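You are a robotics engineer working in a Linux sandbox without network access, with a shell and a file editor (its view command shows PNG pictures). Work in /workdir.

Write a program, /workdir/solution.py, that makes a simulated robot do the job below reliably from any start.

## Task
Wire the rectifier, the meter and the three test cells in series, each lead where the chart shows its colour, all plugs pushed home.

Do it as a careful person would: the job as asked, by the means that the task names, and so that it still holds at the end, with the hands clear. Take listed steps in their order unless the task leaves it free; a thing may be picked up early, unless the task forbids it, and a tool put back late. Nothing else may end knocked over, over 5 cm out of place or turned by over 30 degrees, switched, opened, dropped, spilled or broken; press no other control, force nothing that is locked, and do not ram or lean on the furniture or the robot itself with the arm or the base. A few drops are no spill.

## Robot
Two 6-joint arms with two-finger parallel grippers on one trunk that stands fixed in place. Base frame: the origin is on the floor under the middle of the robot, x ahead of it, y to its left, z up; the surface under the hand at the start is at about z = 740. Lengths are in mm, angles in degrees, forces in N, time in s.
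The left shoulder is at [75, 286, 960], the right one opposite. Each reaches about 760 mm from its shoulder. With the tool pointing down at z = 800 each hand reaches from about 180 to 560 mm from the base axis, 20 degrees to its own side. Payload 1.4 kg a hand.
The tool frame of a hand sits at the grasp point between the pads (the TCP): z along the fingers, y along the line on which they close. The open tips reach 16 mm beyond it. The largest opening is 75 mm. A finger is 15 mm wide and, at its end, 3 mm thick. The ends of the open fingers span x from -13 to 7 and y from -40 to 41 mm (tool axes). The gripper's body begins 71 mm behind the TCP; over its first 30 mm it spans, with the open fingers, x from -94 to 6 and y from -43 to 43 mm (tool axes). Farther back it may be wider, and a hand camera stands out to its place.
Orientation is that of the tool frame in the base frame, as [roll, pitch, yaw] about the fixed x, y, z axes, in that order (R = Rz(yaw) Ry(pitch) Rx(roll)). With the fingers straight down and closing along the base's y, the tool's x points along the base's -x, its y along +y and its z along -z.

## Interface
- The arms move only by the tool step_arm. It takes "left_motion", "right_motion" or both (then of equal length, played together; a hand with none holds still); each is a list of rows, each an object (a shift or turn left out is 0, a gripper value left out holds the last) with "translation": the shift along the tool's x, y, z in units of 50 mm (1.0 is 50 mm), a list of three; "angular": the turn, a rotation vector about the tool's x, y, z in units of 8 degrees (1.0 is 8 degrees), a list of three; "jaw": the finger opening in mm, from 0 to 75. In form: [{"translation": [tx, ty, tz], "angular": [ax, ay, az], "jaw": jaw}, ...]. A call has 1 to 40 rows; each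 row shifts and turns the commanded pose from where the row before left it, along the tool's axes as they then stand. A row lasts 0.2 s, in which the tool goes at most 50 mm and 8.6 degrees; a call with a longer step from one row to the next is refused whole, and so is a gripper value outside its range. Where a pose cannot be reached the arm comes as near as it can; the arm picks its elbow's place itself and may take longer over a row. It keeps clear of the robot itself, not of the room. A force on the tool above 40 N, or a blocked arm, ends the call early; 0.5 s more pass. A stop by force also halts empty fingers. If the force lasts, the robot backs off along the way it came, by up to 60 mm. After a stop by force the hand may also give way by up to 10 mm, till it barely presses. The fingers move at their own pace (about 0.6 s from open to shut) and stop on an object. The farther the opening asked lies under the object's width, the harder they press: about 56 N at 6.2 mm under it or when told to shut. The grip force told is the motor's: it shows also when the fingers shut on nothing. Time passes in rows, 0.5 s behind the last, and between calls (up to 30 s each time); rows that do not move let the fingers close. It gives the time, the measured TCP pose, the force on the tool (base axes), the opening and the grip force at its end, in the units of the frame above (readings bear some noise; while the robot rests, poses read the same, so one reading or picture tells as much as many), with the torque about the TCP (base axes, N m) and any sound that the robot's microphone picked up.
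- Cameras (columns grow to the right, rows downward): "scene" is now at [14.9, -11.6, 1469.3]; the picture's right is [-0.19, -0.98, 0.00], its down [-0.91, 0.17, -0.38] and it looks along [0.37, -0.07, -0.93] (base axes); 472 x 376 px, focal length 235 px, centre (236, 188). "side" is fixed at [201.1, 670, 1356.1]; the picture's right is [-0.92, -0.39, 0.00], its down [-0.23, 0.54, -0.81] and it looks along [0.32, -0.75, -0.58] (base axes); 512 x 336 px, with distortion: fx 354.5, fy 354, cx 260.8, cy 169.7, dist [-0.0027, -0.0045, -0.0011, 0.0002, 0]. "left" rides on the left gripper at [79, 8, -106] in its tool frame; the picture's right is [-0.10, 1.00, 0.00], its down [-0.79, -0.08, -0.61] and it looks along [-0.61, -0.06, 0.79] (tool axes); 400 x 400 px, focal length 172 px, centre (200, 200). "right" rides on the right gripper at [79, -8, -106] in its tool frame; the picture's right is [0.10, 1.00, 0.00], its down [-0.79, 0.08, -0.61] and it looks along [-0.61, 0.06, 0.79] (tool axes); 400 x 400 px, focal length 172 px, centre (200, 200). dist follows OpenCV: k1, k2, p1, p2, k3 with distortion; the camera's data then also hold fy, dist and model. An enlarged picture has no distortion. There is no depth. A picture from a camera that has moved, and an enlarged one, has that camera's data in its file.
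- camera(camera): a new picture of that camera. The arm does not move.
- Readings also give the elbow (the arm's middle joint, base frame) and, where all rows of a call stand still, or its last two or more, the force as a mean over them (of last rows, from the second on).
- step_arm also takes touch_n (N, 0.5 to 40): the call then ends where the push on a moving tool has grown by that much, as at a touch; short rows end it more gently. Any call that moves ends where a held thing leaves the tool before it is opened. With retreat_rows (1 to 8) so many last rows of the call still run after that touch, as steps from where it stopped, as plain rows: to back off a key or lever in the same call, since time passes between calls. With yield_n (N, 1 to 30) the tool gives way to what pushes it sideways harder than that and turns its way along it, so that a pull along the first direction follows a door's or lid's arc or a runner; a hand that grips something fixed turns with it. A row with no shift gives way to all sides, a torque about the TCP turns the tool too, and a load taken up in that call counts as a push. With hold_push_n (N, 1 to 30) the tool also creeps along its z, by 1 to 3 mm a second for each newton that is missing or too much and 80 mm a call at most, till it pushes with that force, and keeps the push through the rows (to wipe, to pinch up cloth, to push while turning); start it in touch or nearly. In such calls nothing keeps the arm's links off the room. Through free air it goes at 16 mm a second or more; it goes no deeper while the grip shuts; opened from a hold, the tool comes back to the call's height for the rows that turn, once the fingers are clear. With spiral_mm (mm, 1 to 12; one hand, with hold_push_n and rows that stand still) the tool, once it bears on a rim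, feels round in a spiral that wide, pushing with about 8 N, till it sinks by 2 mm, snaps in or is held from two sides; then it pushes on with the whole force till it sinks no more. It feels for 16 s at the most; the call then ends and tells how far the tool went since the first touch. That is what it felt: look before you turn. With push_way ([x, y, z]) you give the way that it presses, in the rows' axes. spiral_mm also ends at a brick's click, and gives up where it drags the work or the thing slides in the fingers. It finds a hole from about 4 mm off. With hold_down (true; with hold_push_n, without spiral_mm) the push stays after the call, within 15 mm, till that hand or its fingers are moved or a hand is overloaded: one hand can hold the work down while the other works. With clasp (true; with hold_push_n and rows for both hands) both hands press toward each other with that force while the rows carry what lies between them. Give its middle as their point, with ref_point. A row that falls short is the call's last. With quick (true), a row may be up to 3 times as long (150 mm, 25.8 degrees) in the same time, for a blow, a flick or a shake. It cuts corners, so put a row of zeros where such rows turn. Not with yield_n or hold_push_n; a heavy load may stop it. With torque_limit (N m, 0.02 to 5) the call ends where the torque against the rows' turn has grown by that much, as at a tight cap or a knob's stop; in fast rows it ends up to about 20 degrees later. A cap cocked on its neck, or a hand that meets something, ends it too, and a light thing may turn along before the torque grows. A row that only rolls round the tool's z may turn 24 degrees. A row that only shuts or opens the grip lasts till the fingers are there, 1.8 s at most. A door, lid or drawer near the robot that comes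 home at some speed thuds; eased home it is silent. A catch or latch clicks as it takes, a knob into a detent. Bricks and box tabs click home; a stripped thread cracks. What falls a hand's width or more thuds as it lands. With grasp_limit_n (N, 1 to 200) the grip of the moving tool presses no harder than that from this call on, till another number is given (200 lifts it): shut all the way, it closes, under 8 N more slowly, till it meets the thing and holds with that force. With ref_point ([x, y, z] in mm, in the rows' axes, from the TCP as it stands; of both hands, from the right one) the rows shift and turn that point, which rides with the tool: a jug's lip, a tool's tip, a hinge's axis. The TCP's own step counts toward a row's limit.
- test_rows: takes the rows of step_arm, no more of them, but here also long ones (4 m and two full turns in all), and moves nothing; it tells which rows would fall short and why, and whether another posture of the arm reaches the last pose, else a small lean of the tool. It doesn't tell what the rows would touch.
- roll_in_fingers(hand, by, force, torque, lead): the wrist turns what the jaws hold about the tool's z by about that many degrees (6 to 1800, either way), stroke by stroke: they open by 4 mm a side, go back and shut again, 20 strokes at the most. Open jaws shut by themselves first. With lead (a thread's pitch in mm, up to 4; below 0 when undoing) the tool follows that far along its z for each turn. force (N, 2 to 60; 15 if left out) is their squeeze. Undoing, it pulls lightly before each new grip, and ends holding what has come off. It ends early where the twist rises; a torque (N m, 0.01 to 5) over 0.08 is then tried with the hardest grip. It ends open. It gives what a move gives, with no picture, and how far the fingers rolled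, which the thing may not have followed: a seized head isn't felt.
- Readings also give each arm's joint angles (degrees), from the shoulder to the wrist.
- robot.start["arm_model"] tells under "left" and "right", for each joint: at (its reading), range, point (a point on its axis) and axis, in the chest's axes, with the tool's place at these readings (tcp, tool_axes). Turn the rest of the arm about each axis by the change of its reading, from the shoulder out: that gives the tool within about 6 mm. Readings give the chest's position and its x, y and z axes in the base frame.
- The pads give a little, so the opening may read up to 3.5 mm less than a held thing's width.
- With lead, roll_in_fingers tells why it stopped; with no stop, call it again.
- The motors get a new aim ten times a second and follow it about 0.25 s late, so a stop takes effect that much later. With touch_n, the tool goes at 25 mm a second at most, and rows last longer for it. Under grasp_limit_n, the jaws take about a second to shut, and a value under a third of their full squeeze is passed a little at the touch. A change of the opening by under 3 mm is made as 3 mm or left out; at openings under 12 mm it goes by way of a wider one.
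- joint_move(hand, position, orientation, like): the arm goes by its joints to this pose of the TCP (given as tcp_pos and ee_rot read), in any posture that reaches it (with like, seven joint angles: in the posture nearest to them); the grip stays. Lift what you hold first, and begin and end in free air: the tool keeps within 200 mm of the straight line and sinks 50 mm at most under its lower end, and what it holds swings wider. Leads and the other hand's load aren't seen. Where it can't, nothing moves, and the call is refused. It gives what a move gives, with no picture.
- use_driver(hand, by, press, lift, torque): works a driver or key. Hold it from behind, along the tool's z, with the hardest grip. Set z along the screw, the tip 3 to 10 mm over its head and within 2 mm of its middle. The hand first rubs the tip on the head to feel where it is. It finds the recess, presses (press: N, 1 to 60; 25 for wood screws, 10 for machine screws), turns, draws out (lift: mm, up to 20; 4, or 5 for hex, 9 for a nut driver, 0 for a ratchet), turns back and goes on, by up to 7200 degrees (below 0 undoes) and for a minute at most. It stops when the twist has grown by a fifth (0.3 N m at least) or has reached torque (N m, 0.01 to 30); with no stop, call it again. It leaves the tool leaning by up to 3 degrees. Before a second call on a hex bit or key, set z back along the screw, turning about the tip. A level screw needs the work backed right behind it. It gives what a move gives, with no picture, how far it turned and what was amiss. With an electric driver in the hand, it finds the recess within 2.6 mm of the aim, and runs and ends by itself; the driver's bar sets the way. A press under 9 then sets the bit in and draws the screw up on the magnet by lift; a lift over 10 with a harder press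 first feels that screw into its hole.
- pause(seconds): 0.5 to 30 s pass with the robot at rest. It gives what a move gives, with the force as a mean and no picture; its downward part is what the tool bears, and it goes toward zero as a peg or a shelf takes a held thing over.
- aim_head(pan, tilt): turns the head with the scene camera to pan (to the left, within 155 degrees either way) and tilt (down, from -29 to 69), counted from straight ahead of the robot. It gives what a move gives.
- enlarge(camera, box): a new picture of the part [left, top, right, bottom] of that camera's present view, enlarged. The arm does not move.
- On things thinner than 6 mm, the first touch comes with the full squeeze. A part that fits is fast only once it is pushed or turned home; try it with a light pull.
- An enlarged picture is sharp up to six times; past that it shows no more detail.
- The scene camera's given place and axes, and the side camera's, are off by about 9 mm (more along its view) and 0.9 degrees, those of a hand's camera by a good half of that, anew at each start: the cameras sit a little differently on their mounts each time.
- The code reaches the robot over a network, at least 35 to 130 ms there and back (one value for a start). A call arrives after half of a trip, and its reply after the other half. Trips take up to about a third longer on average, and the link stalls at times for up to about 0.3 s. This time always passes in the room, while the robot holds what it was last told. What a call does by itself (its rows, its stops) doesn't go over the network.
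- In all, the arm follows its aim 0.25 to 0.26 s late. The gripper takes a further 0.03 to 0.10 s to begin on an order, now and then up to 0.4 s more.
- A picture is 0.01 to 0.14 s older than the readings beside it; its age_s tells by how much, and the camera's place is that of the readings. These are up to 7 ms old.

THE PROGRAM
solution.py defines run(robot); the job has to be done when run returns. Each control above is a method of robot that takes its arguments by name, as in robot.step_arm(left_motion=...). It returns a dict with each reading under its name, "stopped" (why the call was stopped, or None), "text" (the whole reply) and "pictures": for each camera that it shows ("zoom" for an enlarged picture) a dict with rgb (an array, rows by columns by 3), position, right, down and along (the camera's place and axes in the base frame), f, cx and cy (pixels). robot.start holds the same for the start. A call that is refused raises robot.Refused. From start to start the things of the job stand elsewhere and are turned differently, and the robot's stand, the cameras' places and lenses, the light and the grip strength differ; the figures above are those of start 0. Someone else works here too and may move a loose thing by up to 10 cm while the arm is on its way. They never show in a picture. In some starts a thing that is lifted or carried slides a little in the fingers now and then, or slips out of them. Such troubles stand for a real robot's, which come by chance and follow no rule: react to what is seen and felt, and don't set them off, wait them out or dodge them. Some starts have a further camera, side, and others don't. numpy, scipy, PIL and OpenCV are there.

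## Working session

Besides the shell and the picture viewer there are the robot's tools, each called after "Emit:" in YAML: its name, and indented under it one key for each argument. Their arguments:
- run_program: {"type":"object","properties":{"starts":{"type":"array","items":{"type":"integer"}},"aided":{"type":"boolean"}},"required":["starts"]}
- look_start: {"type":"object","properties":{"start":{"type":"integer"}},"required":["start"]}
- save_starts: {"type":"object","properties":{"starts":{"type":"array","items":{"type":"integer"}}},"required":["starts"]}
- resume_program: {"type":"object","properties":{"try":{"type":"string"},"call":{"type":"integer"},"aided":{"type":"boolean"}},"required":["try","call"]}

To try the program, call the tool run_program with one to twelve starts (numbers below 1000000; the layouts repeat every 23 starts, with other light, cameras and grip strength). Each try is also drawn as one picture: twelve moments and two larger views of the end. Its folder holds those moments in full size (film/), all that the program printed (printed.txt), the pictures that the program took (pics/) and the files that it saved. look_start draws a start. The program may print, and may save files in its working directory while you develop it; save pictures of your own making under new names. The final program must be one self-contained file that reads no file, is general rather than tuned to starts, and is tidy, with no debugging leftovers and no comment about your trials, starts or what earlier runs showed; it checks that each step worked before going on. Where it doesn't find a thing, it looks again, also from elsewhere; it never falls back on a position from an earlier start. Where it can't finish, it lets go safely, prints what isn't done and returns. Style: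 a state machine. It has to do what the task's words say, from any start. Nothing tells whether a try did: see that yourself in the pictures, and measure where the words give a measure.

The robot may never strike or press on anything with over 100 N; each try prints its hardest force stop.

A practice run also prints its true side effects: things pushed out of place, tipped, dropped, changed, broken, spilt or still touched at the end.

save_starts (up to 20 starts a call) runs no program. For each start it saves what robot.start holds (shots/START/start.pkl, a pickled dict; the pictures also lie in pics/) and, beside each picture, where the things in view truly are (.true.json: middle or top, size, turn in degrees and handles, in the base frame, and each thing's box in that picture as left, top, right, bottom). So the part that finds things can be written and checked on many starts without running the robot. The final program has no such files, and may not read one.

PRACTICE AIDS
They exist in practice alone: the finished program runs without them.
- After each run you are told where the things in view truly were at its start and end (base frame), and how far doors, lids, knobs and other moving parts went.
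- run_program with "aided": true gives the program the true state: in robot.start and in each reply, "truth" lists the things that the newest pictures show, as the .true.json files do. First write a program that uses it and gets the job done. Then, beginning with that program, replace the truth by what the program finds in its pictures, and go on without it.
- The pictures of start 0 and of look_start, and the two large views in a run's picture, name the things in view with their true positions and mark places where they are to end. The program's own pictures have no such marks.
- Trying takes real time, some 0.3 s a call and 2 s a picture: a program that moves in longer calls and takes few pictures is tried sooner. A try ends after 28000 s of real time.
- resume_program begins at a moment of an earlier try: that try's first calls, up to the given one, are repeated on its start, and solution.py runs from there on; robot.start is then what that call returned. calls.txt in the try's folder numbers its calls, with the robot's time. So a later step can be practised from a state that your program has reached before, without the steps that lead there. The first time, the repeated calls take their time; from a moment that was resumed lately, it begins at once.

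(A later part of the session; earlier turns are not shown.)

Emit:
run_program:
  starts: [112,113,114,115,116,117,118,119,120,121,122,123]

```text
start 112: the program ran to its end; ended at 963 s after 571 calls; force stops 0; side effects: none; picture: runs/032_start112/film.png
truly, at the start (base frame, mm): red lead middle [378.0, -70.0, 743.0]; red plug middle [468.0, -70.0, 746.0], turned -116.0 degrees; red plug middle [432.0, -141.0, 746.0], turned -116.0 degrees; yellow lead middle [391.0, 19.0, 743.0]; yellow plug middle [473.0, 52.0, 746.0], turned -94.0 degrees; yellow plug middle [468.0, -27.0, 746.0], turned -94.0 degrees; green lead middle [362.0, -408.0, 743.0]; green plug middle [451.0, -415.0, 746.0], turned -121.0 degrees; green plug middle [410.0, -484.0, 746.0], turned -121.0 degrees; blue lead middle [376.0, -302.0, 743.0]; blue plug middle [425.0, -227.0, 746.0], turned -60.0 degrees; blue plug middle [465.0, -296.0, 746.0], turned -60.0 degrees; black lead middle [315.0, -165.0, 742.0]; black plug middle [446.0, -528.0, 746.0], turned -92.0 degrees; black plug middle [478.0, 186.0, 746.0], turned -93.0 degrees
truly, at the end (base frame, mm): red lead middle [453.0, 63.0, 769.0]; red plug middle [530.0, 115.0, 780.0], turned -90.0 degrees; red plug middle [530.0, 10.0, 780.0], turned -90.0 degrees; yellow lead middle [455.0, -107.0, 765.0]; yellow plug middle [530.0, -50.0, 780.0], turned -89.0 degrees; yellow plug middle [530.0, -160.0, 780.0], turned -90.0 degrees; green lead middle [451.0, -260.0, 769.0]; green plug middle [530.0, -220.0, 780.0], turned -90.0 degrees; green plug middle [530.0, -300.0, 780.0], turned -90.0 degrees; blue lead middle [451.0, -400.0, 770.0]; blue plug middle [530.0, -360.0, 780.0], turned -90.0 degrees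; blue plug middle [530.0, -440.0, 780.0], turned -90.0 degrees; black lead middle [354.0, -162.0, 749.0]; black plug middle [530.0, -500.0, 780.0], turned -90.0 degrees; black plug middle [530.0, 185.0, 780.0], turned -90.0 degrees
All plugs are home, as the chart shows them.

start 113: the program ran to its end; ended at 1039 s after 617 calls; force stops 0; side effects: none; picture: runs/032_start113/film.png
truly, at the start (base frame, mm): red lead middle [388.0, -34.0, 743.0]; red plug middle [477.0, -22.0, 746.0], turned -109.0 degrees; red plug middle [451.0, -98.0, 746.0], turned -109.0 degrees; yellow lead middle [375.0, 85.0, 743.0]; yellow plug middle [463.0, 98.0, 746.0], turned -108.0 degrees; yellow plug middle [438.0, 22.0, 746.0], turned -108.0 degrees; green lead middle [401.0, -465.0, 743.0]; green plug middle [469.0, -407.0, 746.0], turned -77.0 degrees; green plug middle [488.0, -485.0, 746.0], turned -77.0 degrees; blue lead middle [285.0, -212.0, 745.0]; blue plug middle [372.0, -202.0, 746.0], turned -111.0 degrees; blue plug middle [349.0, -277.0, 746.0], turned -111.0 degrees; black lead middle [281.0, -194.0, 737.0]; black plug middle [460.0, -536.0, 746.0], turned -85.0 degrees; black plug middle [398.0, 175.0, 746.0], turned -85.0 degrees
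truly, at the end (base frame, mm): red lead middle [451.0, 60.0, 783.0]; red plug middle [530.0, 115.0, 780.0], turned -89.0 degrees; red plug middle [530.0, 10.0, 780.0], turned -90.0 degrees; yellow lead middle [457.0, -104.0, 759.0]; yellow plug middle [530.0, -50.0, 780.0], turned -90.0 degrees; yellow plug middle [530.0, -160.0, 780.0], turned -90.0 degrees; green lead middle [452.0, -263.0, 767.0]; green plug middle [530.0, -220.0, 780.0], turned -89.0 degrees; green plug middle [530.0, -300.0, 780.0], turned -90.0 degrees; blue lead middle [454.0, -396.0, 762.0]; blue plug middle [530.0, -360.0, 780.0], turned -90.0 degrees; blue plug middle [530.0, -440.0, 780.0], turned -90.0 degrees; black lead middle [413.0, -175.0, 750.0]; black plug middle [530.0, -500.0, 780.0], turned -90.0 degrees; black plug middle [530.0, 185.0, 780.0], turned -90.0 degrees
All plugs are home, as the chart shows them.

start 114: the program ran to its end; ended at 1006 s after 607 calls; force stops 0; side effects: none; picture: runs/032_start114/film.png
truly, at the start (base frame, mm): red lead middle [346.0, 41.0, 743.0]; red plug middle [395.0, 116.0, 746.0], turned -60.0 degrees; red plug middle [435.0, 47.0, 746.0], turned -60.0 degrees; yellow lead middle [354.0, 257.0, 743.0]; yellow plug middle [441.0, 277.0, 746.0], turned -103.0 degrees; yellow plug middle [423.0, 199.0, 746.0], turned -103.0 degrees; green lead middle [320.0, -280.0, 743.0]; green plug middle [404.0, -248.0, 746.0], turned -95.0 degrees; green plug middle [396.0, -328.0, 746.0], turned -95.0 degrees; blue lead middle [246.0, -95.0, 746.0]; blue plug middle [314.0, -33.0, 746.0], turned -72.0 degrees; blue plug middle [332.0, -110.0, 746.0], turned -72.0 degrees; black lead middle [279.0, -44.0, 742.0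]; black plug middle [444.0, -393.0, 746.0], turned -87.0 degrees; black plug middle [407.0, 321.0, 746.0], turned -87.0 degrees
truly, at the end (base frame, mm): red lead middle [403.0, 212.0, 768.0]; red plug middle [480.0, 265.0, 780.0], turned -90.0 degrees; red plug middle [480.0, 160.0, 780.0], turned -90.0 degrees; yellow lead middle [403.0, 45.0, 770.0]; yellow plug middle [480.0, 100.0, 780.0], turned -90.0 degrees; yellow plug middle [480.0, -10.0, 780.0], turned -90.0 degrees; green lead middle [402.0, -110.0, 767.0]; green plug middle [480.0, -70.0, 780.0], turned -90.0 degrees; green plug middle [480.0, -150.0, 780.0], turned -90.0 degrees; blue lead middle [401.0, -250.0, 769.0]; blue plug middle [480.0, -210.0, 780.0], turned -90.0 degrees; blue plug middle [480.0, -290.0, 780.0], turned -90.0 degrees; black lead middle [314.0, -29.0, 749.0]; black plug middle [480.0, -350.0, 780.0], turned -90.0 degrees; black plug middle [480.0, 335.0, 780.0], turned -90.0 degrees
All plugs are home, as the chart shows them.

start 115: the program ran to its end; ended at 987 s after 607 calls; force stops 0; side effects: none; picture: runs/032_start115/film.png
truly, at the start (base frame, mm): red lead middle [322.0, 43.0, 743.0]; red plug middle [408.0, 66.0, 746.0], turned -101.0 degrees; red plug middle [392.0, -12.0, 746.0], turned -101.0 degrees; yellow lead middle [328.0, 192.0, 743.0]; yellow plug middle [413.0, 220.0, 746.0], turned -98.0 degrees; yellow plug middle [401.0, 141.0, 746.0], turned -98.0 degrees; green lead middle [252.0, -296.0, 743.0]; green plug middle [310.0, -228.0, 746.0], turned -66.0 degrees; green plug middle [342.0, -301.0, 746.0], turned -66.0 degrees; blue lead middle [344.0, -92.0, 743.0]; blue plug middle [426.0, -57.0, 746.0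], turned -94.0 degrees; blue plug middle [422.0, -137.0, 746.0], turned -94.0 degrees; black lead middle [200.0, -76.0, 633.0]; black plug middle [313.0, -400.0, 746.0], turned -117.0 degrees; black plug middle [301.0, 259.0, 746.0], turned -56.0 degrees
truly, at the end (base frame, mm): red lead middle [404.0, 160.0, 767.0]; red plug middle [480.0, 215.0, 780.0], turned -90.0 degrees; red plug middle [480.0, 110.0, 780.0], turned -90.0 degrees; yellow lead middle [404.0, -5.0, 769.0]; yellow plug middle [480.0, 50.0, 780.0], turned -90.0 degrees; yellow plug middle [480.0, -60.0, 780.0], turned -90.0 degrees; green lead middle [402.0, -160.0, 769.0]; green plug middle [480.0, -120.0, 780.0], turned -90.0 degrees; green plug middle [480.0, -200.0, 780.0], turned -90.0 degrees; blue lead middle [402.0, -302.0, 767.0]; blue plug middle [480.0, -260.0, 780.0], turned -90.0 degrees; blue plug middle [480.0, -340.0, 780.0], turned -90.0 degrees; black lead middle [317.0, -63.0, 756.0]; black plug middle [480.0, -400.0, 780.0], turned -88.0 degrees; black plug middle [480.0, 285.0, 780.0], turned -87.0 degrees
All plugs are home, as the chart shows them.

start 116: the program ran to its end; ended at 227 s after 227 calls; force stops 0; side effects: none; picture: runs/032_start116/film.png
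truly, at the start (base frame, mm): red lead middle [348.0, 6.0, 743.0]; red plug middle [438.0, 2.0, 746.0], turned -119.0 degrees; red plug middle [399.0, -68.0, 746.0], turned -119.0 degrees; yellow lead middle [351.0, 142.0, 743.0]; yellow plug middle [440.0, 152.0, 746.0], turned -110.0 degrees; yellow plug middle [412.0, 76.0, 746.0], turned -110.0 degrees; green lead middle [271.0, -402.0, 743.0]; green plug middle [322.0, -329.0, 746.0], turned -61.0 degrees; green plug middle [361.0, -399.0, 746.0], turned -62.0 degrees; blue lead middle [307.0, -232.0, 743.0]; blue plug middle [389.0, -196.0, 746.0], turned -93.0 degrees; blue plug middle [385.0, -276.0, 746.0], turned -93.0 degrees; black lead middle [185.0, -68.0, 620.0]; black plug middle [253.0, -425.0, 746.0], turned -131.0 degrees; black plug middle [291.0, 266.0, 746.0], turned -61.0 degrees
truly, at the end (base frame, mm): red lead middle [348.0, 6.0, 743.0]; red plug middle [438.0, 2.0, 746.0], turned -119.0 degrees; red plug middle [399.0, -68.0, 746.0], turned -119.0 degrees; yellow lead middle [351.0, 142.0, 743.0]; yellow plug middle [440.0, 152.0, 746.0], turned -110.0 degrees; yellow plug middle [412.0, 76.0, 746.0], turned -110.0 degrees; green lead middle [279.0, -405.0, 743.0]; green plug middle [335.0, -321.0, 746.0], turned -54.0 degrees; green plug middle [360.0, -406.0, 746.0], turned -56.0 degrees; blue lead middle [307.0, -232.0, 743.0]; blue plug middle [389.0, -196.0, 746.0], turned -93.0 degrees; blue plug middle [385.0, -276.0, 746.0], turned -93.0 degrees; black lead middle [194.0, -62.0, 624.0]; black plug middle [258.0, -423.0, 746.0], turned -131.0 degrees; black plug middle [290.0, 272.0, 746.0], turned -51.0 degrees
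Not done: no plug is known to be home in rectifier -, rectifier +, meter IN, meter OUT, cell A +, cell A -, cell B +, cell B -, cell C +, cell C -. Last trouble: the left arm falls short of its way.

start 117: the program ran to its end; ended at 895 s after 548 calls; force stops 0; side effects: none; picture: runs/032_start117/film.png
truly, at the start (base frame, mm): red lead middle [351.0, -31.0, 743.0]; red plug middle [431.0, 8.0, 746.0], turned -91.0 degrees; red plug middle [430.0, -72.0, 746.0], turned -91.0 degrees; yellow lead middle [365.0, 240.0, 743.0]; yellow plug middle [453.0, 228.0, 746.0], turned -124.0 degrees; yellow plug middle [408.0, 161.0, 746.0], turned -124.0 degrees; green lead middle [315.0, -311.0, 743.0]; green plug middle [369.0, -240.0, 746.0], turned -64.0 degrees; green plug middle [404.0, -312.0, 746.0], turned -64.0 degrees; blue lead middle [351.0, -130.0, 743.0]; blue plug middle [439.0, -114.0, 746.0], turned -106.0 degrees; blue plug middle [416.0, -191.0, 746.0], turned -106.0 degrees; black lead middle [262.0, -24.0, 662.0]; black plug middle [391.0, -368.0, 746.0], turned -109.0 degrees; black plug middle [386.0, 323.0, 746.0], turned -69.0 degrees
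truly, at the end (base frame, mm): red lead middle [454.0, 161.0, 767.0]; red plug middle [530.0, 215.0, 780.0], turned -90.0 degrees; red plug middle [530.0, 110.0, 780.0], turned -90.0 degrees; yellow lead middle [453.0, -5.0, 770.0]; yellow plug middle [530.0, 50.0, 780.0], turned -90.0 degrees; yellow plug middle [530.0, -60.0, 780.0], turned -90.0 degrees; green lead middle [451.0, -160.0, 769.0]; green plug middle [530.0, -120.0, 780.0], turned -90.0 degrees; green plug middle [530.0, -200.0, 780.0], turned -90.0 degrees; blue lead middle [451.0, -300.0, 769.0]; blue plug middle [530.0, -260.0, 780.0], turned -90.0 degrees; blue plug middle [530.0, -340.0, 780.0], turned -90.0 degrees; black lead middle [369.0, -45.0, 752.0]; black plug middle [530.0, -400.0, 780.0], turned -90.0 degrees; black plug middle [530.0, 285.0, 780.0], turned -90.0 degrees
All plugs are home, as the chart shows them.

start 118: the program ran to its end; ended at 1086 s after 651 calls; force stops 0; side effects: none; picture: runs/032_start118/film.png
truly, at the start (base frame, mm): red lead middle [379.0, 87.0, 744.0]; red plug middle [467.0, 110.0, 746.0], turned -102.0 degrees; red plug middle [449.0, 31.0, 746.0], turned -102.0 degrees; yellow lead middle [392.0, 104.0, 743.0]; yellow plug middle [471.0, 146.0, 746.0], turned -89.0 degrees; yellow plug middle [473.0, 66.0, 746.0], turned -88.0 degrees; green lead middle [317.0, -331.0, 743.0]; green plug middle [385.0, -273.0, 746.0], turned -76.0 degrees; green plug middle [404.0, -351.0, 746.0], turned -76.0 degrees; blue lead middle [375.0, -173.0, 743.0]; blue plug middle [460.0, -142.0, 746.0], turned -97.0 degrees; blue plug middle [450.0, -222.0, 746.0], turned -97.0 degrees; black lead middle [243.0, -67.0, 634.0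]; black plug middle [376.0, -386.0, 746.0], turned -104.0 degrees; black plug middle [324.0, 283.0, 746.0], turned -61.0 degrees
truly, at the end (base frame, mm): red lead middle [453.0, 111.0, 768.0]; red plug middle [530.0, 165.0, 780.0], turned -89.0 degrees; red plug middle [530.0, 60.0, 780.0], turned -90.0 degrees; yellow lead middle [453.0, -55.0, 769.0]; yellow plug middle [530.0, 0.0, 780.0], turned -90.0 degrees; yellow plug middle [530.0, -110.0, 780.0], turned -90.0 degrees; green lead middle [452.0, -210.0, 768.0]; green plug middle [530.0, -170.0, 780.0], turned -90.0 degrees; green plug middle [530.0, -250.0, 780.0], turned -90.0 degrees; blue lead middle [451.0, -350.0, 768.0]; blue plug middle [530.0, -310.0, 780.0], turned -90.0 degrees; blue plug middle [530.0, -390.0, 780.0], turned -90.0 degrees; black lead middle [371.0, -125.0, 752.0]; black plug middle [530.0, -450.0, 780.0], turned -90.0 degrees; black plug middle [530.0, 235.0, 780.0], turned -90.0 degrees
All plugs are home, as the chart shows them.

start 119: the program ran to its end; ended at 916 s after 576 calls; force stops 0; side effects: none; picture: runs/032_start119/film.png
truly, at the start (base frame, mm): red lead middle [387.0, -90.0, 743.0]; red plug middle [459.0, -38.0, 746.0], turned -81.0 degrees; red plug middle [472.0, -117.0, 746.0], turned -81.0 degrees; yellow lead middle [381.0, 100.0, 743.0]; yellow plug middle [470.0, 104.0, 746.0], turned -114.0 degrees; yellow plug middle [438.0, 31.0, 746.0], turned -114.0 degrees; green lead middle [327.0, -380.0, 743.0]; green plug middle [416.0, -373.0, 746.0], turned -112.0 degrees; green plug middle [386.0, -447.0, 746.0], turned -112.0 degrees; blue lead middle [390.0, -278.0, 743.0]; blue plug middle [466.0, -231.0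, 746.0], turned -85.0 degrees; blue plug middle [474.0, -311.0, 746.0], turned -85.0 degrees; black lead middle [249.0, -138.0, 633.0]; black plug middle [361.0, -463.0, 746.0], turned -117.0 degrees; black plug middle [353.0, 194.0, 746.0], turned -58.0 degrees
truly, at the end (base frame, mm): red lead middle [454.0, 60.0, 766.0]; red plug middle [530.0, 115.0, 780.0], turned -90.0 degrees; red plug middle [530.0, 10.0, 780.0], turned -90.0 degrees; yellow lead middle [453.0, -106.0, 770.0]; yellow plug middle [530.0, -50.0, 780.0], turned -90.0 degrees; yellow plug middle [530.0, -160.0, 780.0], turned -90.0 degrees; green lead middle [451.0, -260.0, 769.0]; green plug middle [530.0, -220.0, 780.0], turned -90.0 degrees; green plug middle [530.0, -300.0, 780.0], turned -90.0 degrees; blue lead middle [452.0, -397.0, 766.0]; blue plug middle [530.0, -360.0, 780.0], turned -90.0 degrees; blue plug middle [530.0, -440.0, 780.0], turned -89.0 degrees; black lead middle [347.0, -155.0, 754.0]; black plug middle [530.0, -500.0, 780.0], turned -90.0 degrees; black plug middle [530.0, 185.0, 780.0], turned -90.0 degrees
All plugs are home, as the chart shows them.

start 120: the program ran to its end; ended at 974 s after 569 calls; force stops 0; side effects: none; picture: runs/032_start120/film.png
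truly, at the start (base frame, mm): red lead middle [339.0, -12.0, 743.0]; red plug middle [426.0, 8.0, 746.0], turned -103.0 degrees; red plug middle [408.0, -70.0, 746.0], turned -103.0 degrees; yellow lead middle [373.0, 115.0, 743.0]; yellow plug middle [453.0, 131.0, 746.0], turned -102.0 degrees; yellow plug middle [448.0, 110.0, 746.0], turned -65.0 degrees; green lead middle [382.0, -380.0, 743.0]; green plug middle [468.0, -355.0, 746.0], turned -101.0 degrees; green plug middle [453.0, -434.0, 746.0], turned -101.0 degrees; blue lead middle [340.0, -242.0, 743.0]; blue plug middle [412.0, -189.0, 746.0], turned -80.0 degrees; blue plug middle [426.0, -268.0, 746.0], turned -80.0 degrees; black lead middle [307.0, -129.0, 742.0]; black plug middle [425.0, -497.0, 746.0], turned -95.0 degrees; black plug middle [482.0, 215.0, 746.0], turned -95.0 degrees
truly, at the end (base frame, mm): red lead middle [453.0, 113.0, 767.0]; red plug middle [530.0, 165.0, 780.0], turned -90.0 degrees; red plug middle [530.0, 60.0, 780.0], turned -90.0 degrees; yellow lead middle [453.0, -55.0, 770.0]; yellow plug middle [530.0, 0.0, 780.0], turned -90.0 degrees; yellow plug middle [530.0, -110.0, 780.0], turned -90.0 degrees; green lead middle [451.0, -210.0, 769.0]; green plug middle [530.0, -170.0, 780.0], turned -90.0 degrees; green plug middle [530.0, -250.0, 780.0], turned -90.0 degrees; blue lead middle [452.0, -352.0, 766.0]; blue plug middle [530.0, -310.0, 780.0], turned -90.0 degrees; blue plug middle [530.0, -390.0, 780.0], turned -90.0 degrees; black lead middle [352.0, -122.0, 749.0]; black plug middle [530.0, -450.0, 780.0], turned -90.0 degrees; black plug middle [530.0, 235.0, 780.0], turned -90.0 degrees
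All plugs are home, as the chart shows them.

start 121: the program ran to its end; ended at 1020 s after 617 calls; force stops 0; side effects: none; picture: runs/032_start121/film.png
truly, at the start (base frame, mm): red lead middle [368.0, -84.0, 743.0]; red plug middle [451.0, -50.0, 746.0], turned -94.0 degrees; red plug middle [446.0, -130.0, 746.0], turned -94.0 degrees; yellow lead middle [399.0, 173.0, 743.0]; yellow plug middle [484.0, 202.0, 746.0], turned -98.0 degrees; yellow plug middle [473.0, 123.0, 746.0], turned -98.0 degrees; green lead middle [379.0, -342.0, 743.0]; green plug middle [451.0, -289.0, 746.0], turned -80.0 degrees; green plug middle [465.0, -368.0, 746.0], turned -80.0 degrees; blue lead middle [410.0, -205.0, 743.0]; blue plug middle [489.0, -162.0, 746.0], turned -88.0 degrees; blue plug middle [491.0, -242.0, 746.0], turned -88.0 degrees; black lead middle [254.0, -78.0, 684.0]; black plug middle [343.0, -438.0, 746.0], turned -107.0 degrees; black plug middle [449.0, 263.0, 746.0], turned -71.0 degrees
truly, at the end (base frame, mm): red lead middle [453.0, 112.0, 770.0]; red plug middle [530.0, 165.0, 780.0], turned -90.0 degrees; red plug middle [530.0, 60.0, 780.0], turned -90.0 degrees; yellow lead middle [454.0, -54.0, 767.0]; yellow plug middle [530.0, 0.0, 780.0], turned -90.0 degrees; yellow plug middle [530.0, -110.0, 780.0], turned -90.0 degrees; green lead middle [451.0, -210.0, 770.0]; green plug middle [530.0, -170.0, 780.0], turned -90.0 degrees; green plug middle [530.0, -250.0, 780.0], turned -90.0 degrees; blue lead middle [452.0, -350.0, 768.0]; blue plug middle [530.0, -310.0, 780.0], turned -90.0 degrees; blue plug middle [530.0, -390.0, 780.0], turned -90.0 degrees; black lead middle [347.0, -103.0, 750.0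]; black plug middle [530.0, -450.0, 780.0], turned -90.0 degrees; black plug middle [530.0, 235.0, 780.0], turned -90.0 degrees
All plugs are home, as the chart shows them.

start 122: the program ran to its end; ended at 903 s after 586 calls; force stops 0; side effects: none; picture: runs/032_start122/film.png
truly, at the start (base frame, mm): red lead middle [292.0, -2.0, 743.0]; red plug middle [377.0, 26.0, 746.0], turned -98.0 degrees; red plug middle [366.0, -53.0, 746.0], turned -98.0 degrees; yellow lead middle [341.0, 122.0, 743.0]; yellow plug middle [423.0, 158.0, 746.0], turned -93.0 degrees; yellow plug middle [419.0, 78.0, 746.0], turned -93.0 degrees; green lead middle [340.0, -322.0, 743.0]; green plug middle [402.0, -257.0, 746.0], turned -70.0 degrees; green plug middle [429.0, -333.0, 746.0], turned -70.0 degrees; blue lead middle [354.0, -189.0, 743.0]; blue plug middle [427.0, -138.0, 746.0], turned -82.0 degrees; blue plug middle [439.0, -217.0, 746.0], turned -82.0 degrees; black lead middle [210.0, -15.0, 658.0]; black plug middle [324.0, -370.0, 746.0], turned -117.0 degrees; black plug middle [344.0, 320.0, 746.0], turned -71.0 degrees
truly, at the end (base frame, mm): red lead middle [404.0, 161.0, 765.0]; red plug middle [480.0, 215.0, 780.0], turned -90.0 degrees; red plug middle [480.0, 110.0, 780.0], turned -90.0 degrees; yellow lead middle [403.0, -5.0, 770.0]; yellow plug middle [480.0, 50.0, 780.0], turned -90.0 degrees; yellow plug middle [480.0, -60.0, 780.0], turned -90.0 degrees; green lead middle [401.0, -160.0, 769.0]; green plug middle [480.0, -120.0, 780.0], turned -90.0 degrees; green plug middle [480.0, -200.0, 780.0], turned -90.0 degrees; blue lead middle [402.0, -302.0, 766.0]; blue plug middle [480.0, -260.0, 780.0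], turned -89.0 degrees; blue plug middle [480.0, -340.0, 780.0], turned -90.0 degrees; black lead middle [297.0, -50.0, 752.0]; black plug middle [480.0, -400.0, 780.0], turned -90.0 degrees; black plug middle [480.0, 285.0, 780.0], turned -90.0 degrees
All plugs are home, as the chart shows them.

start 123: the program ran to its end; ended at 1074 s after 627 calls; force stops 0; side effects: none; picture: runs/032_start123/film.png
truly, at the start (base frame, mm): red lead middle [352.0, 14.0, 743.0]; red plug middle [423.0, 68.0, 746.0], turned -79.0 degrees; red plug middle [438.0, -11.0, 746.0], turned -79.0 degrees; yellow lead middle [301.0, 115.0, 743.0]; yellow plug middle [345.0, 193.0, 746.0], turned -57.0 degrees; yellow plug middle [390.0, 126.0, 746.0], turned -56.0 degrees; green lead middle [336.0, -378.0, 743.0]; green plug middle [397.0, -312.0, 746.0], turned -69.0 degrees; green plug middle [425.0, -387.0, 746.0], turned -69.0 degrees; blue lead middle [301.0, -152.0, 743.0]; blue plug middle [388.0, -134.0, 746.0], turned -105.0 degrees; blue plug middle [368.0, -211.0, 746.0], turned -105.0 degrees; black lead middle [255.0, -67.0, 742.0]; black plug middle [361.0, -438.0, 746.0], turned -96.0 degrees; black plug middle [441.0, 272.0, 746.0], turned -96.0 degrees
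truly, at the end (base frame, mm): red lead middle [404.0, 161.0, 767.0]; red plug middle [480.0, 215.0, 780.0], turned -90.0 degrees; red plug middle [480.0, 110.0, 780.0], turned -90.0 degrees; yellow lead middle [403.0, -5.0, 770.0]; yellow plug middle [480.0, 50.0, 780.0], turned -90.0 degrees; yellow plug middle [480.0, -60.0, 780.0], turned -90.0 degrees; green lead middle [401.0, -160.0, 769.0]; green plug middle [480.0, -120.0, 780.0], turned -90.0 degrees; green plug middle [480.0, -200.0, 780.0], turned -90.0 degrees; blue lead middle [401.0, -300.0, 768.0]; blue plug middle [480.0, -260.0, 780.0], turned -90.0 degrees; blue plug middle [480.0, -340.0, 780.0], turned -90.0 degrees; black lead middle [300.0, -62.0, 749.0]; black plug middle [480.0, -400.0, 780.0], turned -90.0 degrees; black plug middle [480.0, 285.0, 780.0], turned -90.0 degrees
All plugs are home, as the chart shows them.
```

View /workdir/runs/032_start116/film.png

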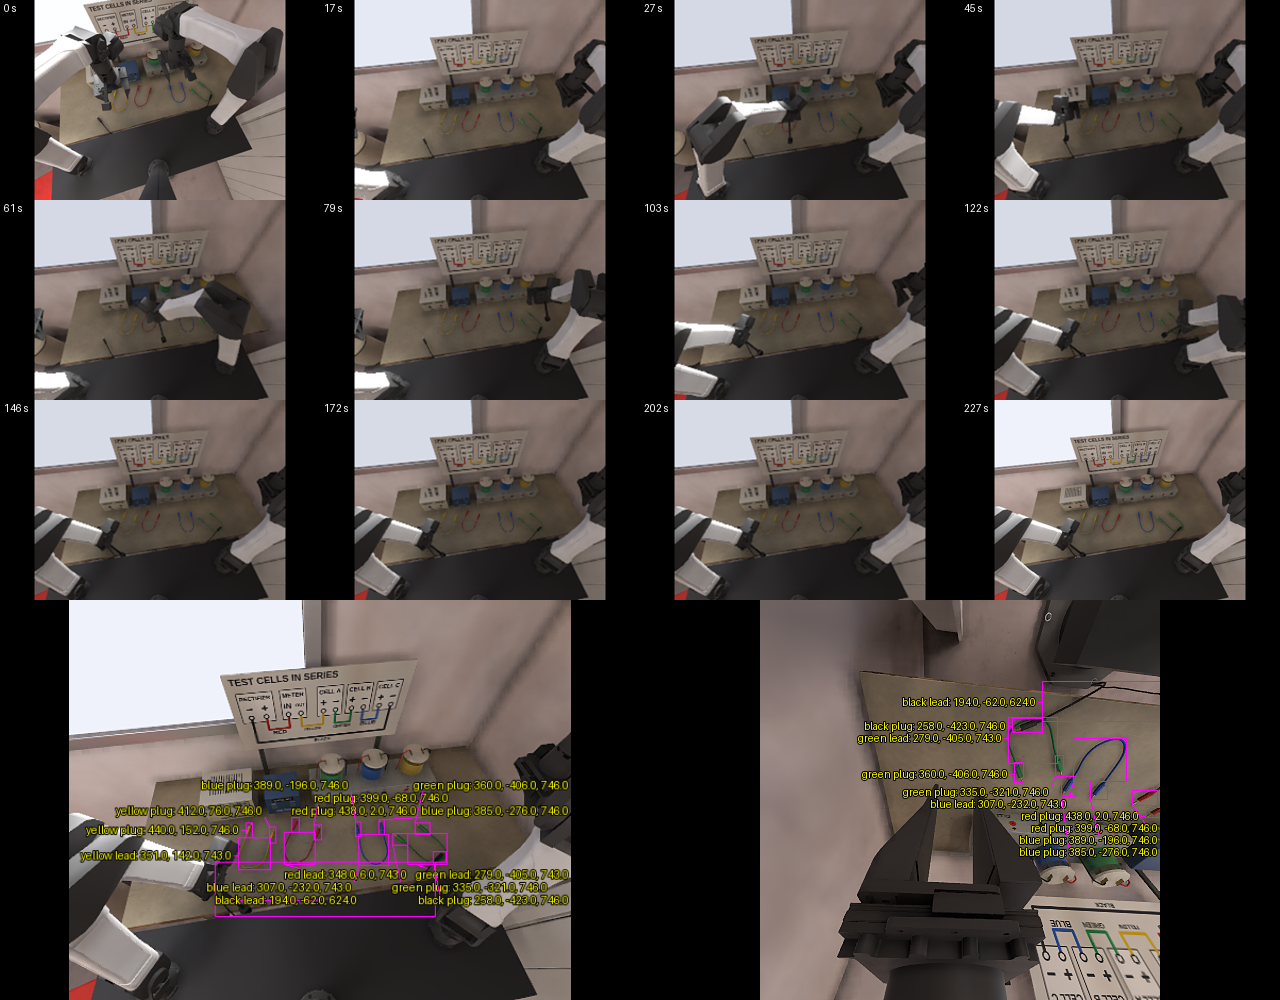

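```bash
cd /workdir && ls runs/032_start116 && sed -n '72,227p' runs/032_start116/calls.txt | awk '{printf "%s:%s:%s ", $1,$2,$NF} END{print ""}' | cut -c1-5000; head -3 runs/032_start116/calls.txt
```

```text
calls.txt
film
film.png
pics
printed.txt
solution.py
72:78.8:enlarge 73:84.1:step_arm 74:84.2:enlarge 75:84.7:enlarge 76:84.8:enlarge 77:84.9:enlarge 78:91.7:test_rows 79:91.8:test_rows 80:91.9:test_rows 81:92.0:test_rows 82:92.1:test_rows 83:92.2:test_rows 84:92.3:test_rows 85:92.4:test_rows 86:92.5:test_rows 87:92.5:test_rows 88:92.7:test_rows 89:92.8:test_rows 90:92.9:test_rows 91:93.0:test_rows 92:93.2:test_rows 93:96.5:step_arm 94:96.6:enlarge 95:97.9:step_arm 96:98.0:enlarge 97:99.2:step_arm 98:100.2:step_arm 99:102.2:step_arm 100:103.3:step_arm 101:103.4:enlarge 102:104.7:step_arm 103:106.6:step_arm 104:107.8:step_arm 105:109.0:step_arm 106:110.0:step_arm 107:111.1:step_arm 108:115.1:step_arm 109:115.3:enlarge 110:116.5:step_arm 111:116.6:enlarge 112:117.8:step_arm 113:119.8:step_arm 114:121.0:step_arm 115:122.0:step_arm 116:122.9:step_arm 117:123.0:enlarge 118:124.2:step_arm 119:126.2:step_arm 120:127.4:step_arm 121:128.4:step_arm 122:129.6:step_arm 123:130.4:step_arm 124:131.6:step_arm 125:132.9:step_arm 126:133.7:step_arm 127:138.1:step_arm 128:138.9:step_arm 129:139.9:step_arm 130:140.8:step_arm 131:141.6:step_arm 132:142.4:step_arm 133:143.4:step_arm 134:144.4:step_arm 135:145.2:step_arm 136:145.9:step_arm 137:146.9:step_arm 138:147.9:step_arm 139:148.7:step_arm 140:149.5:step_arm 141:150.5:step_arm 142:151.4:step_arm 143:152.2:step_arm 144:153.0:step_arm 145:154.0:step_arm 146:155.0:step_arm 147:155.8:step_arm 148:156.5:step_arm 149:157.5:step_arm 150:158.5:step_arm 151:159.3:step_arm 152:160.1:step_arm 153:161.0:step_arm 154:162.0:step_arm 155:162.8:step_arm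 156:163.6:step_arm 157:164.6:step_arm 158:165.6:step_arm 159:166.3:step_arm 160:167.1:step_arm 161:168.1:step_arm 162:169.1:step_arm 163:169.8:step_arm 164:170.6:step_arm 165:171.6:step_arm 166:172.6:step_arm 167:173.4:step_arm 168:174.2:step_arm 169:175.1:step_arm 170:176.1:step_arm 171:176.9:step_arm 172:177.7:step_arm 173:178.7:step_arm 174:179.7:step_arm 175:180.4:step_arm 176:181.2:step_arm 177:182.2:step_arm 178:183.2:step_arm 179:183.9:step_arm 180:184.7:step_arm 181:185.7:step_arm 182:186.7:step_arm 183:187.5:step_arm 184:188.3:step_arm 185:189.3:step_arm 186:190.2:step_arm 187:191.0:step_arm 188:191.8:step_arm 189:192.8:step_arm 190:193.7:step_arm 191:194.5:step_arm 192:195.3:step_arm 193:196.3:step_arm 194:197.3:step_arm 195:198.0:step_arm 196:198.8:step_arm 197:199.8:step_arm 198:200.8:step_arm 199:201.6:step_arm 200:202.4:step_arm 201:203.3:step_arm 202:204.3:step_arm 203:205.1:step_arm 204:205.9:step_arm 205:206.9:step_arm 206:207.8:step_arm 207:208.6:step_arm 208:209.4:step_arm 209:210.4:step_arm 210:211.4:step_arm 211:212.2:step_arm 212:213.1:step_arm 213:214.1:step_arm 214:215.1:step_arm 215:215.8:step_arm 216:216.6:step_arm 217:217.6:step_arm 218:218.6:step_arm 219:219.4:step_arm 220:220.2:step_arm 221:221.2:step_arm 222:222.1:step_arm 223:222.9:step_arm 224:223.7:step_arm 225:224.8:step_arm 226:225.7:step_arm 227:226.5:step_arm 
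1 2.6 s step_arm
2 3.8 s step_arm
3 3.9 s enlarge
```

```bash
cd /workdir && cat > solution.py <<'EOF'
import numpy as np
def run(robot):
    print(robot.start["text"])
EOF
```

```text
(no output)
```

Emit:
resume_program:
  try: "032_start116"
  call: 124

```text
start 116: the program ran to its end; ended at 132 s after 0 calls; force stops 0; side effects: tc black lead a is still touched; tc green lead is still touched; picture: runs/033_start116/film.png
truly, at the start (base frame, mm): red lead middle [348.0, 6.0, 743.0]; red plug middle [438.0, 2.0, 746.0], turned -119.0 degrees; red plug middle [399.0, -68.0, 746.0], turned -119.0 degrees; yellow lead middle [351.0, 142.0, 743.0]; yellow plug middle [440.0, 152.0, 746.0], turned -110.0 degrees; yellow plug middle [412.0, 76.0, 746.0], turned -110.0 degrees; green lead middle [271.0, -402.0, 743.0]; green plug middle [322.0, -329.0, 746.0], turned -61.0 degrees; green plug middle [361.0, -399.0, 746.0], turned -62.0 degrees; blue lead middle [307.0, -232.0, 743.0]; blue plug middle [389.0, -196.0, 746.0], turned -93.0 degrees; blue plug middle [385.0, -276.0, 746.0], turned -93.0 degrees; black lead middle [185.0, -68.0, 620.0]; black plug middle [253.0, -425.0, 746.0], turned -131.0 degrees; black plug middle [291.0, 266.0, 746.0], turned -61.0 degrees
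truly, at the end (base frame, mm): red lead middle [348.0, 6.0, 743.0]; red plug middle [438.0, 2.0, 746.0], turned -119.0 degrees; red plug middle [399.0, -68.0, 746.0], turned -119.0 degrees; yellow lead middle [351.0, 142.0, 743.0]; yellow plug middle [440.0, 152.0, 746.0], turned -110.0 degrees; yellow plug middle [412.0, 76.0, 746.0], turned -110.0 degrees; green lead middle [279.0, -406.0, 743.0]; green plug middle [336.0, -319.0, 746.0], turned -52.0 degrees; green plug middle [355.0, -406.0, 746.0], turned -53.0 degrees; blue lead middle [307.0, -232.0, 743.0]; blue plug middle [389.0, -196.0, 746.0], turned -93.0 degrees; blue plug middle [385.0, -276.0, 746.0], turned -93.0 degrees; black lead middle [197.0, -62.0, 626.0]; black plug middle [251.0, -426.0, 749.0], turned -167.0 degrees; black plug middle [290.0, 272.0, 746.0], turned -50.0 degrees
time: 131.6
left_tcp_pos: [276.7, 250.7, 762.9]
left_ee_rot: [-176.3, 40.5, -125.8]
left_ft_force: [1.4, 0.8, -0.3]
left_mean force: [-0.57, 0.27, -1.09]
left_ft_torque: [-0.05, -0.04, 0.04]
left_gripper_width: 30.1
left_finger_force: 0.1
left_joint angles: [32.2, 11.9, 0.0, 156.1, 4.0, 130.0, 82.1]
left_elbow: [123.1, 260.0, 1217.8]
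right_tcp_pos: [246.7, -420.6, 765.6]
right_ee_rot: [172.4, 40.1, 94.7]
right_ft_force: [1.2, 0.5, 0.1]
right_mean force: [0.07, 0.59, -0.17]
right_ft_torque: [-0.02, -0.05, 0.02]
right_gripper_width: 9.9
right_finger_force: 59.3
right_joint angles: [-17.5, 5.6, 0.0, 167.5, -18.7, 122.8, 57.3]
right_elbow: [103.9, -314.0, 1223.0]
left joints allow a turn about the tool's z of: [0.0, -30.0]
chest position: [0.1, -0.1, 960.0]
chest axes: [[1.0, 0.0, 0.0], [0.0, 1.0, 0.0], [0.0, 0.0, 1.0]]
head pan, tilt: [-8.1, 56.1]
```

Emit:
resume_program:
  try: "032_start116"
  call: 129

```text
start 116: the program ran to its end; ended at 140 s after 0 calls; force stops 0; side effects: none; picture: runs/034_start116/film.png
truly, at the start (base frame, mm): red lead middle [348.0, 6.0, 743.0]; red plug middle [438.0, 2.0, 746.0], turned -119.0 degrees; red plug middle [399.0, -68.0, 746.0], turned -119.0 degrees; yellow lead middle [351.0, 142.0, 743.0]; yellow plug middle [440.0, 152.0, 746.0], turned -110.0 degrees; yellow plug middle [412.0, 76.0, 746.0], turned -110.0 degrees; green lead middle [271.0, -402.0, 743.0]; green plug middle [322.0, -329.0, 746.0], turned -61.0 degrees; green plug middle [361.0, -399.0, 746.0], turned -62.0 degrees; blue lead middle [307.0, -232.0, 743.0]; blue plug middle [389.0, -196.0, 746.0], turned -93.0 degrees; blue plug middle [385.0, -276.0, 746.0], turned -93.0 degrees; black lead middle [185.0, -68.0, 620.0]; black plug middle [253.0, -425.0, 746.0], turned -131.0 degrees; black plug middle [291.0, 266.0, 746.0], turned -61.0 degrees
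truly, at the end (base frame, mm): red lead middle [348.0, 6.0, 743.0]; red plug middle [438.0, 2.0, 746.0], turned -119.0 degrees; red plug middle [399.0, -68.0, 746.0], turned -119.0 degrees; yellow lead middle [351.0, 142.0, 743.0]; yellow plug middle [440.0, 152.0, 746.0], turned -110.0 degrees; yellow plug middle [412.0, 76.0, 746.0], turned -110.0 degrees; green lead middle [279.0, -405.0, 743.0]; green plug middle [335.0, -321.0, 746.0], turned -54.0 degrees; green plug middle [360.0, -406.0, 746.0], turned -56.0 degrees; blue lead middle [307.0, -232.0, 743.0]; blue plug middle [389.0, -196.0, 746.0], turned -93.0 degrees; blue plug middle [385.0, -276.0, 746.0], turned -93.0 degrees; black lead middle [194.0, -62.0, 624.0]; black plug middle [258.0, -423.0, 746.0], turned -131.0 degrees; black plug middle [290.0, 272.0, 746.0], turned -51.0 degrees
time: 139.9
left_tcp_pos: [276.9, 250.5, 763.0]
left_ee_rot: [-176.2, 40.5, -125.8]
left_ft_force: [1.4, 0.7, -0.2]
left_mean force: [-0.09, -0.08, -1.31]
left_ft_torque: [-0.05, -0.04, 0.04]
left_gripper_width: 30.1
left_finger_force: 0.1
left_joint angles: [32.1, 11.9, 0.0, 156.1, 4.0, 130.0, 82.1]
left_elbow: [123.1, 260.0, 1217.8]
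right_tcp_pos: [251.5, -566.0, 1001.8]
right_ee_rot: [-176.0, 4.6, 179.6]
right_ft_force: [-0.1, 1.6, -1.0]
right_mean force: [-1.2, 1.68, -1.32]
right_ft_torque: [-0.04, -0.02, 0.01]
right_gripper_width: 30.1
right_finger_force: 0.1
right_joint angles: [-48.9, 12.9, 0.0, 84.7, 76.3, 89.2, -48.4]
right_elbow: [111.9, -360.0, 1217.0]
left joints allow a turn about the tool's z of: [0.0, -30.0]
chest position: [0.1, -0.1, 960.0]
chest axes: [[1.0, 0.0, 0.0], [0.0, 1.0, 0.0], [0.0, 0.0, 1.0]]
head pan, tilt: [-8.1, 56.1]
```

```bash
cd /workdir && cat > solution.py <<'EOF'
import numpy as np
from scipy.spatial.transform import Rotation as R
def run(robot):
    s=robot.start;print(s["text"][-900:])
    A=R.from_euler("xyz",s["left_ee_rot"],degrees=True).as_matrix()
    for d in ([0,0,1],[1,0,0],[0,1,0],[1,1,0],[1,0,1],[1,1,1],[0,-1,0],[-1,0,0]):
        for n in (5,40):
            t=robot.test_rows(left_motion=[{"translation":(np.array(d)@A*n/50).tolist()}])["text"]
            print(d,n,t[:330].replace("\n"," / "))
EOF
sed -i 's/XX//' solution.py
```

```text
(no output)
```

Emit:
resume_program:
  try: "032_start116"
  call: 123

```text
start 116: the program ran to its end; ended at 132 s after 16 calls; force stops 0; side effects: tc black lead a is still touched; tc black lead b is still touched; tc green lead is still touched; picture: runs/035_start116/film.png
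truly, at the start (base frame, mm): red lead middle [348.0, 6.0, 743.0]; red plug middle [438.0, 2.0, 746.0], turned -119.0 degrees; red plug middle [399.0, -68.0, 746.0], turned -119.0 degrees; yellow lead middle [351.0, 142.0, 743.0]; yellow plug middle [440.0, 152.0, 746.0], turned -110.0 degrees; yellow plug middle [412.0, 76.0, 746.0], turned -110.0 degrees; green lead middle [271.0, -402.0, 743.0]; green plug middle [322.0, -329.0, 746.0], turned -61.0 degrees; green plug middle [361.0, -399.0, 746.0], turned -62.0 degrees; blue lead middle [307.0, -232.0, 743.0]; blue plug middle [389.0, -196.0, 746.0], turned -93.0 degrees; blue plug middle [385.0, -276.0, 746.0], turned -93.0 degrees; black lead middle [185.0, -68.0, 620.0]; black plug middle [253.0, -425.0, 746.0], turned -131.0 degrees; black plug middle [291.0, 266.0, 746.0], turned -61.0 degrees
truly, at the end (base frame, mm): red lead middle [348.0, 6.0, 743.0]; red plug middle [438.0, 2.0, 746.0], turned -119.0 degrees; red plug middle [399.0, -68.0, 746.0], turned -119.0 degrees; yellow lead middle [351.0, 142.0, 743.0]; yellow plug middle [440.0, 152.0, 746.0], turned -110.0 degrees; yellow plug middle [412.0, 76.0, 746.0], turned -110.0 degrees; green lead middle [279.0, -406.0, 743.0]; green plug middle [336.0, -319.0, 746.0], turned -52.0 degrees; green plug middle [355.0, -406.0, 746.0], turned -53.0 degrees; blue lead middle [307.0, -232.0, 743.0]; blue plug middle [389.0, -196.0, 746.0], turned -93.0 degrees; blue plug middle [385.0, -276.0, 746.0], turned -93.0 degrees; black lead middle [195.0, -62.0, 627.0]; black plug middle [251.0, -426.0, 749.0], turned -167.0 degrees; black plug middle [289.0, 272.0, 747.0], turned -37.0 degrees
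 11.9, 0.0, 156.2, 3.9, 130.0, 82.2]
left_elbow: [122.9, 260.1, 1218.1]
left hand out of reach, approached as far as the arm can: row 1 (row 1: the arm would meet the robot's body; short by 22.0 mm and 0.0 degrees)
right_tcp_pos: [246.8, -420.7, 765.4]
right_ee_rot: [172.4, 40.1, 94.7]
right_ft_force: [-0.4, 0.4, -0.4]
right_ft_torque: [0.03, -0.06, -0.01]
right_gripper_width: 9.9
right_finger_force: 58.8
right_joint angles: [-17.5, 5.6, 0.0, 167.5, -18.7, 122.8, 57.3]
right_elbow: [104.0, -314.1, 1223.0]
left joints allow a turn about the tool's z of: [0.0, -30.0]
chest position: [0.1, -0.1, 960.0]
chest axes: [[1.0, 0.0, 0.0], [0.0, 1.0, 0.0], [0.0, 0.0, 1.0]]
head pan, tilt: [-8.1, 56.1]
[0, 0, 1] 5 left hand would fall short: row 1 (row 1: the arm would meet the robot's body; short by 4.0 mm and 0.0 degrees; no clear posture reaches the last pose from here; it does with the tool turned by [-12.0, 9.0, -1.0] degrees about the base axes)
[0, 0, 1] 40 left hand would fall short: row 1 (row 1: the arm would meet the robot's body; short by 40.0 mm and 0.0 degrees; no clear posture reaches the last pose from here; it does with the tool turned by [-12.0, 9.0, -1.0] degrees about the base axes)
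[1, 0, 0] 5 every row is in reach
[1, 0, 0] 40 every row is in reach
[0, 1, 0] 5 every row is in reach
[0, 1, 0] 40 left hand would fall short: row 1 (row 1: the arm would meet the robot's body; short by 31.0 mm and 0.0 degrees; another posture of the arm reaches the last pose)
[1, 1, 0] 5 every row is in reach
[1, 1, 0] 40 every row is in reach
[1, 0, 1] 5 every row is in reach
[1, 0, 1] 40 every row is in reach
[1, 1, 1] 5 every row is in reach
[1, 1, 1] 40 every row is in reach
[0, -1, 0] 5 every row is in reach
[0, -1, 0] 40 left hand would fall short: row 1 (row 1: the arm would meet the robot's body; short by 33.0 mm and 0.0 degrees; no clear posture reaches the last pose from here; it does with the tool turned by [-12.0, 9.0, -1.0] degrees about the base axes)
[-1, 0, 0] 5 left hand would fall short: row 1 (row 1: the arm would meet the robot's body; short by 5.0 mm and 0.0 degrees; no clear posture reaches the last pose from here; it does with the tool turned by [-12.0, 9.0, -1.0] degrees about the base axes)
[-1, 0, 0] 40 left hand would fall short: row 1 (row 1: the arm would meet the robot's body; short by 40.0 mm and 0.0 degrees; no clear posture reaches the last pose from here; it does with the tool turned by [-7.0, 26.0, 13.0] degrees about the base axes)
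```

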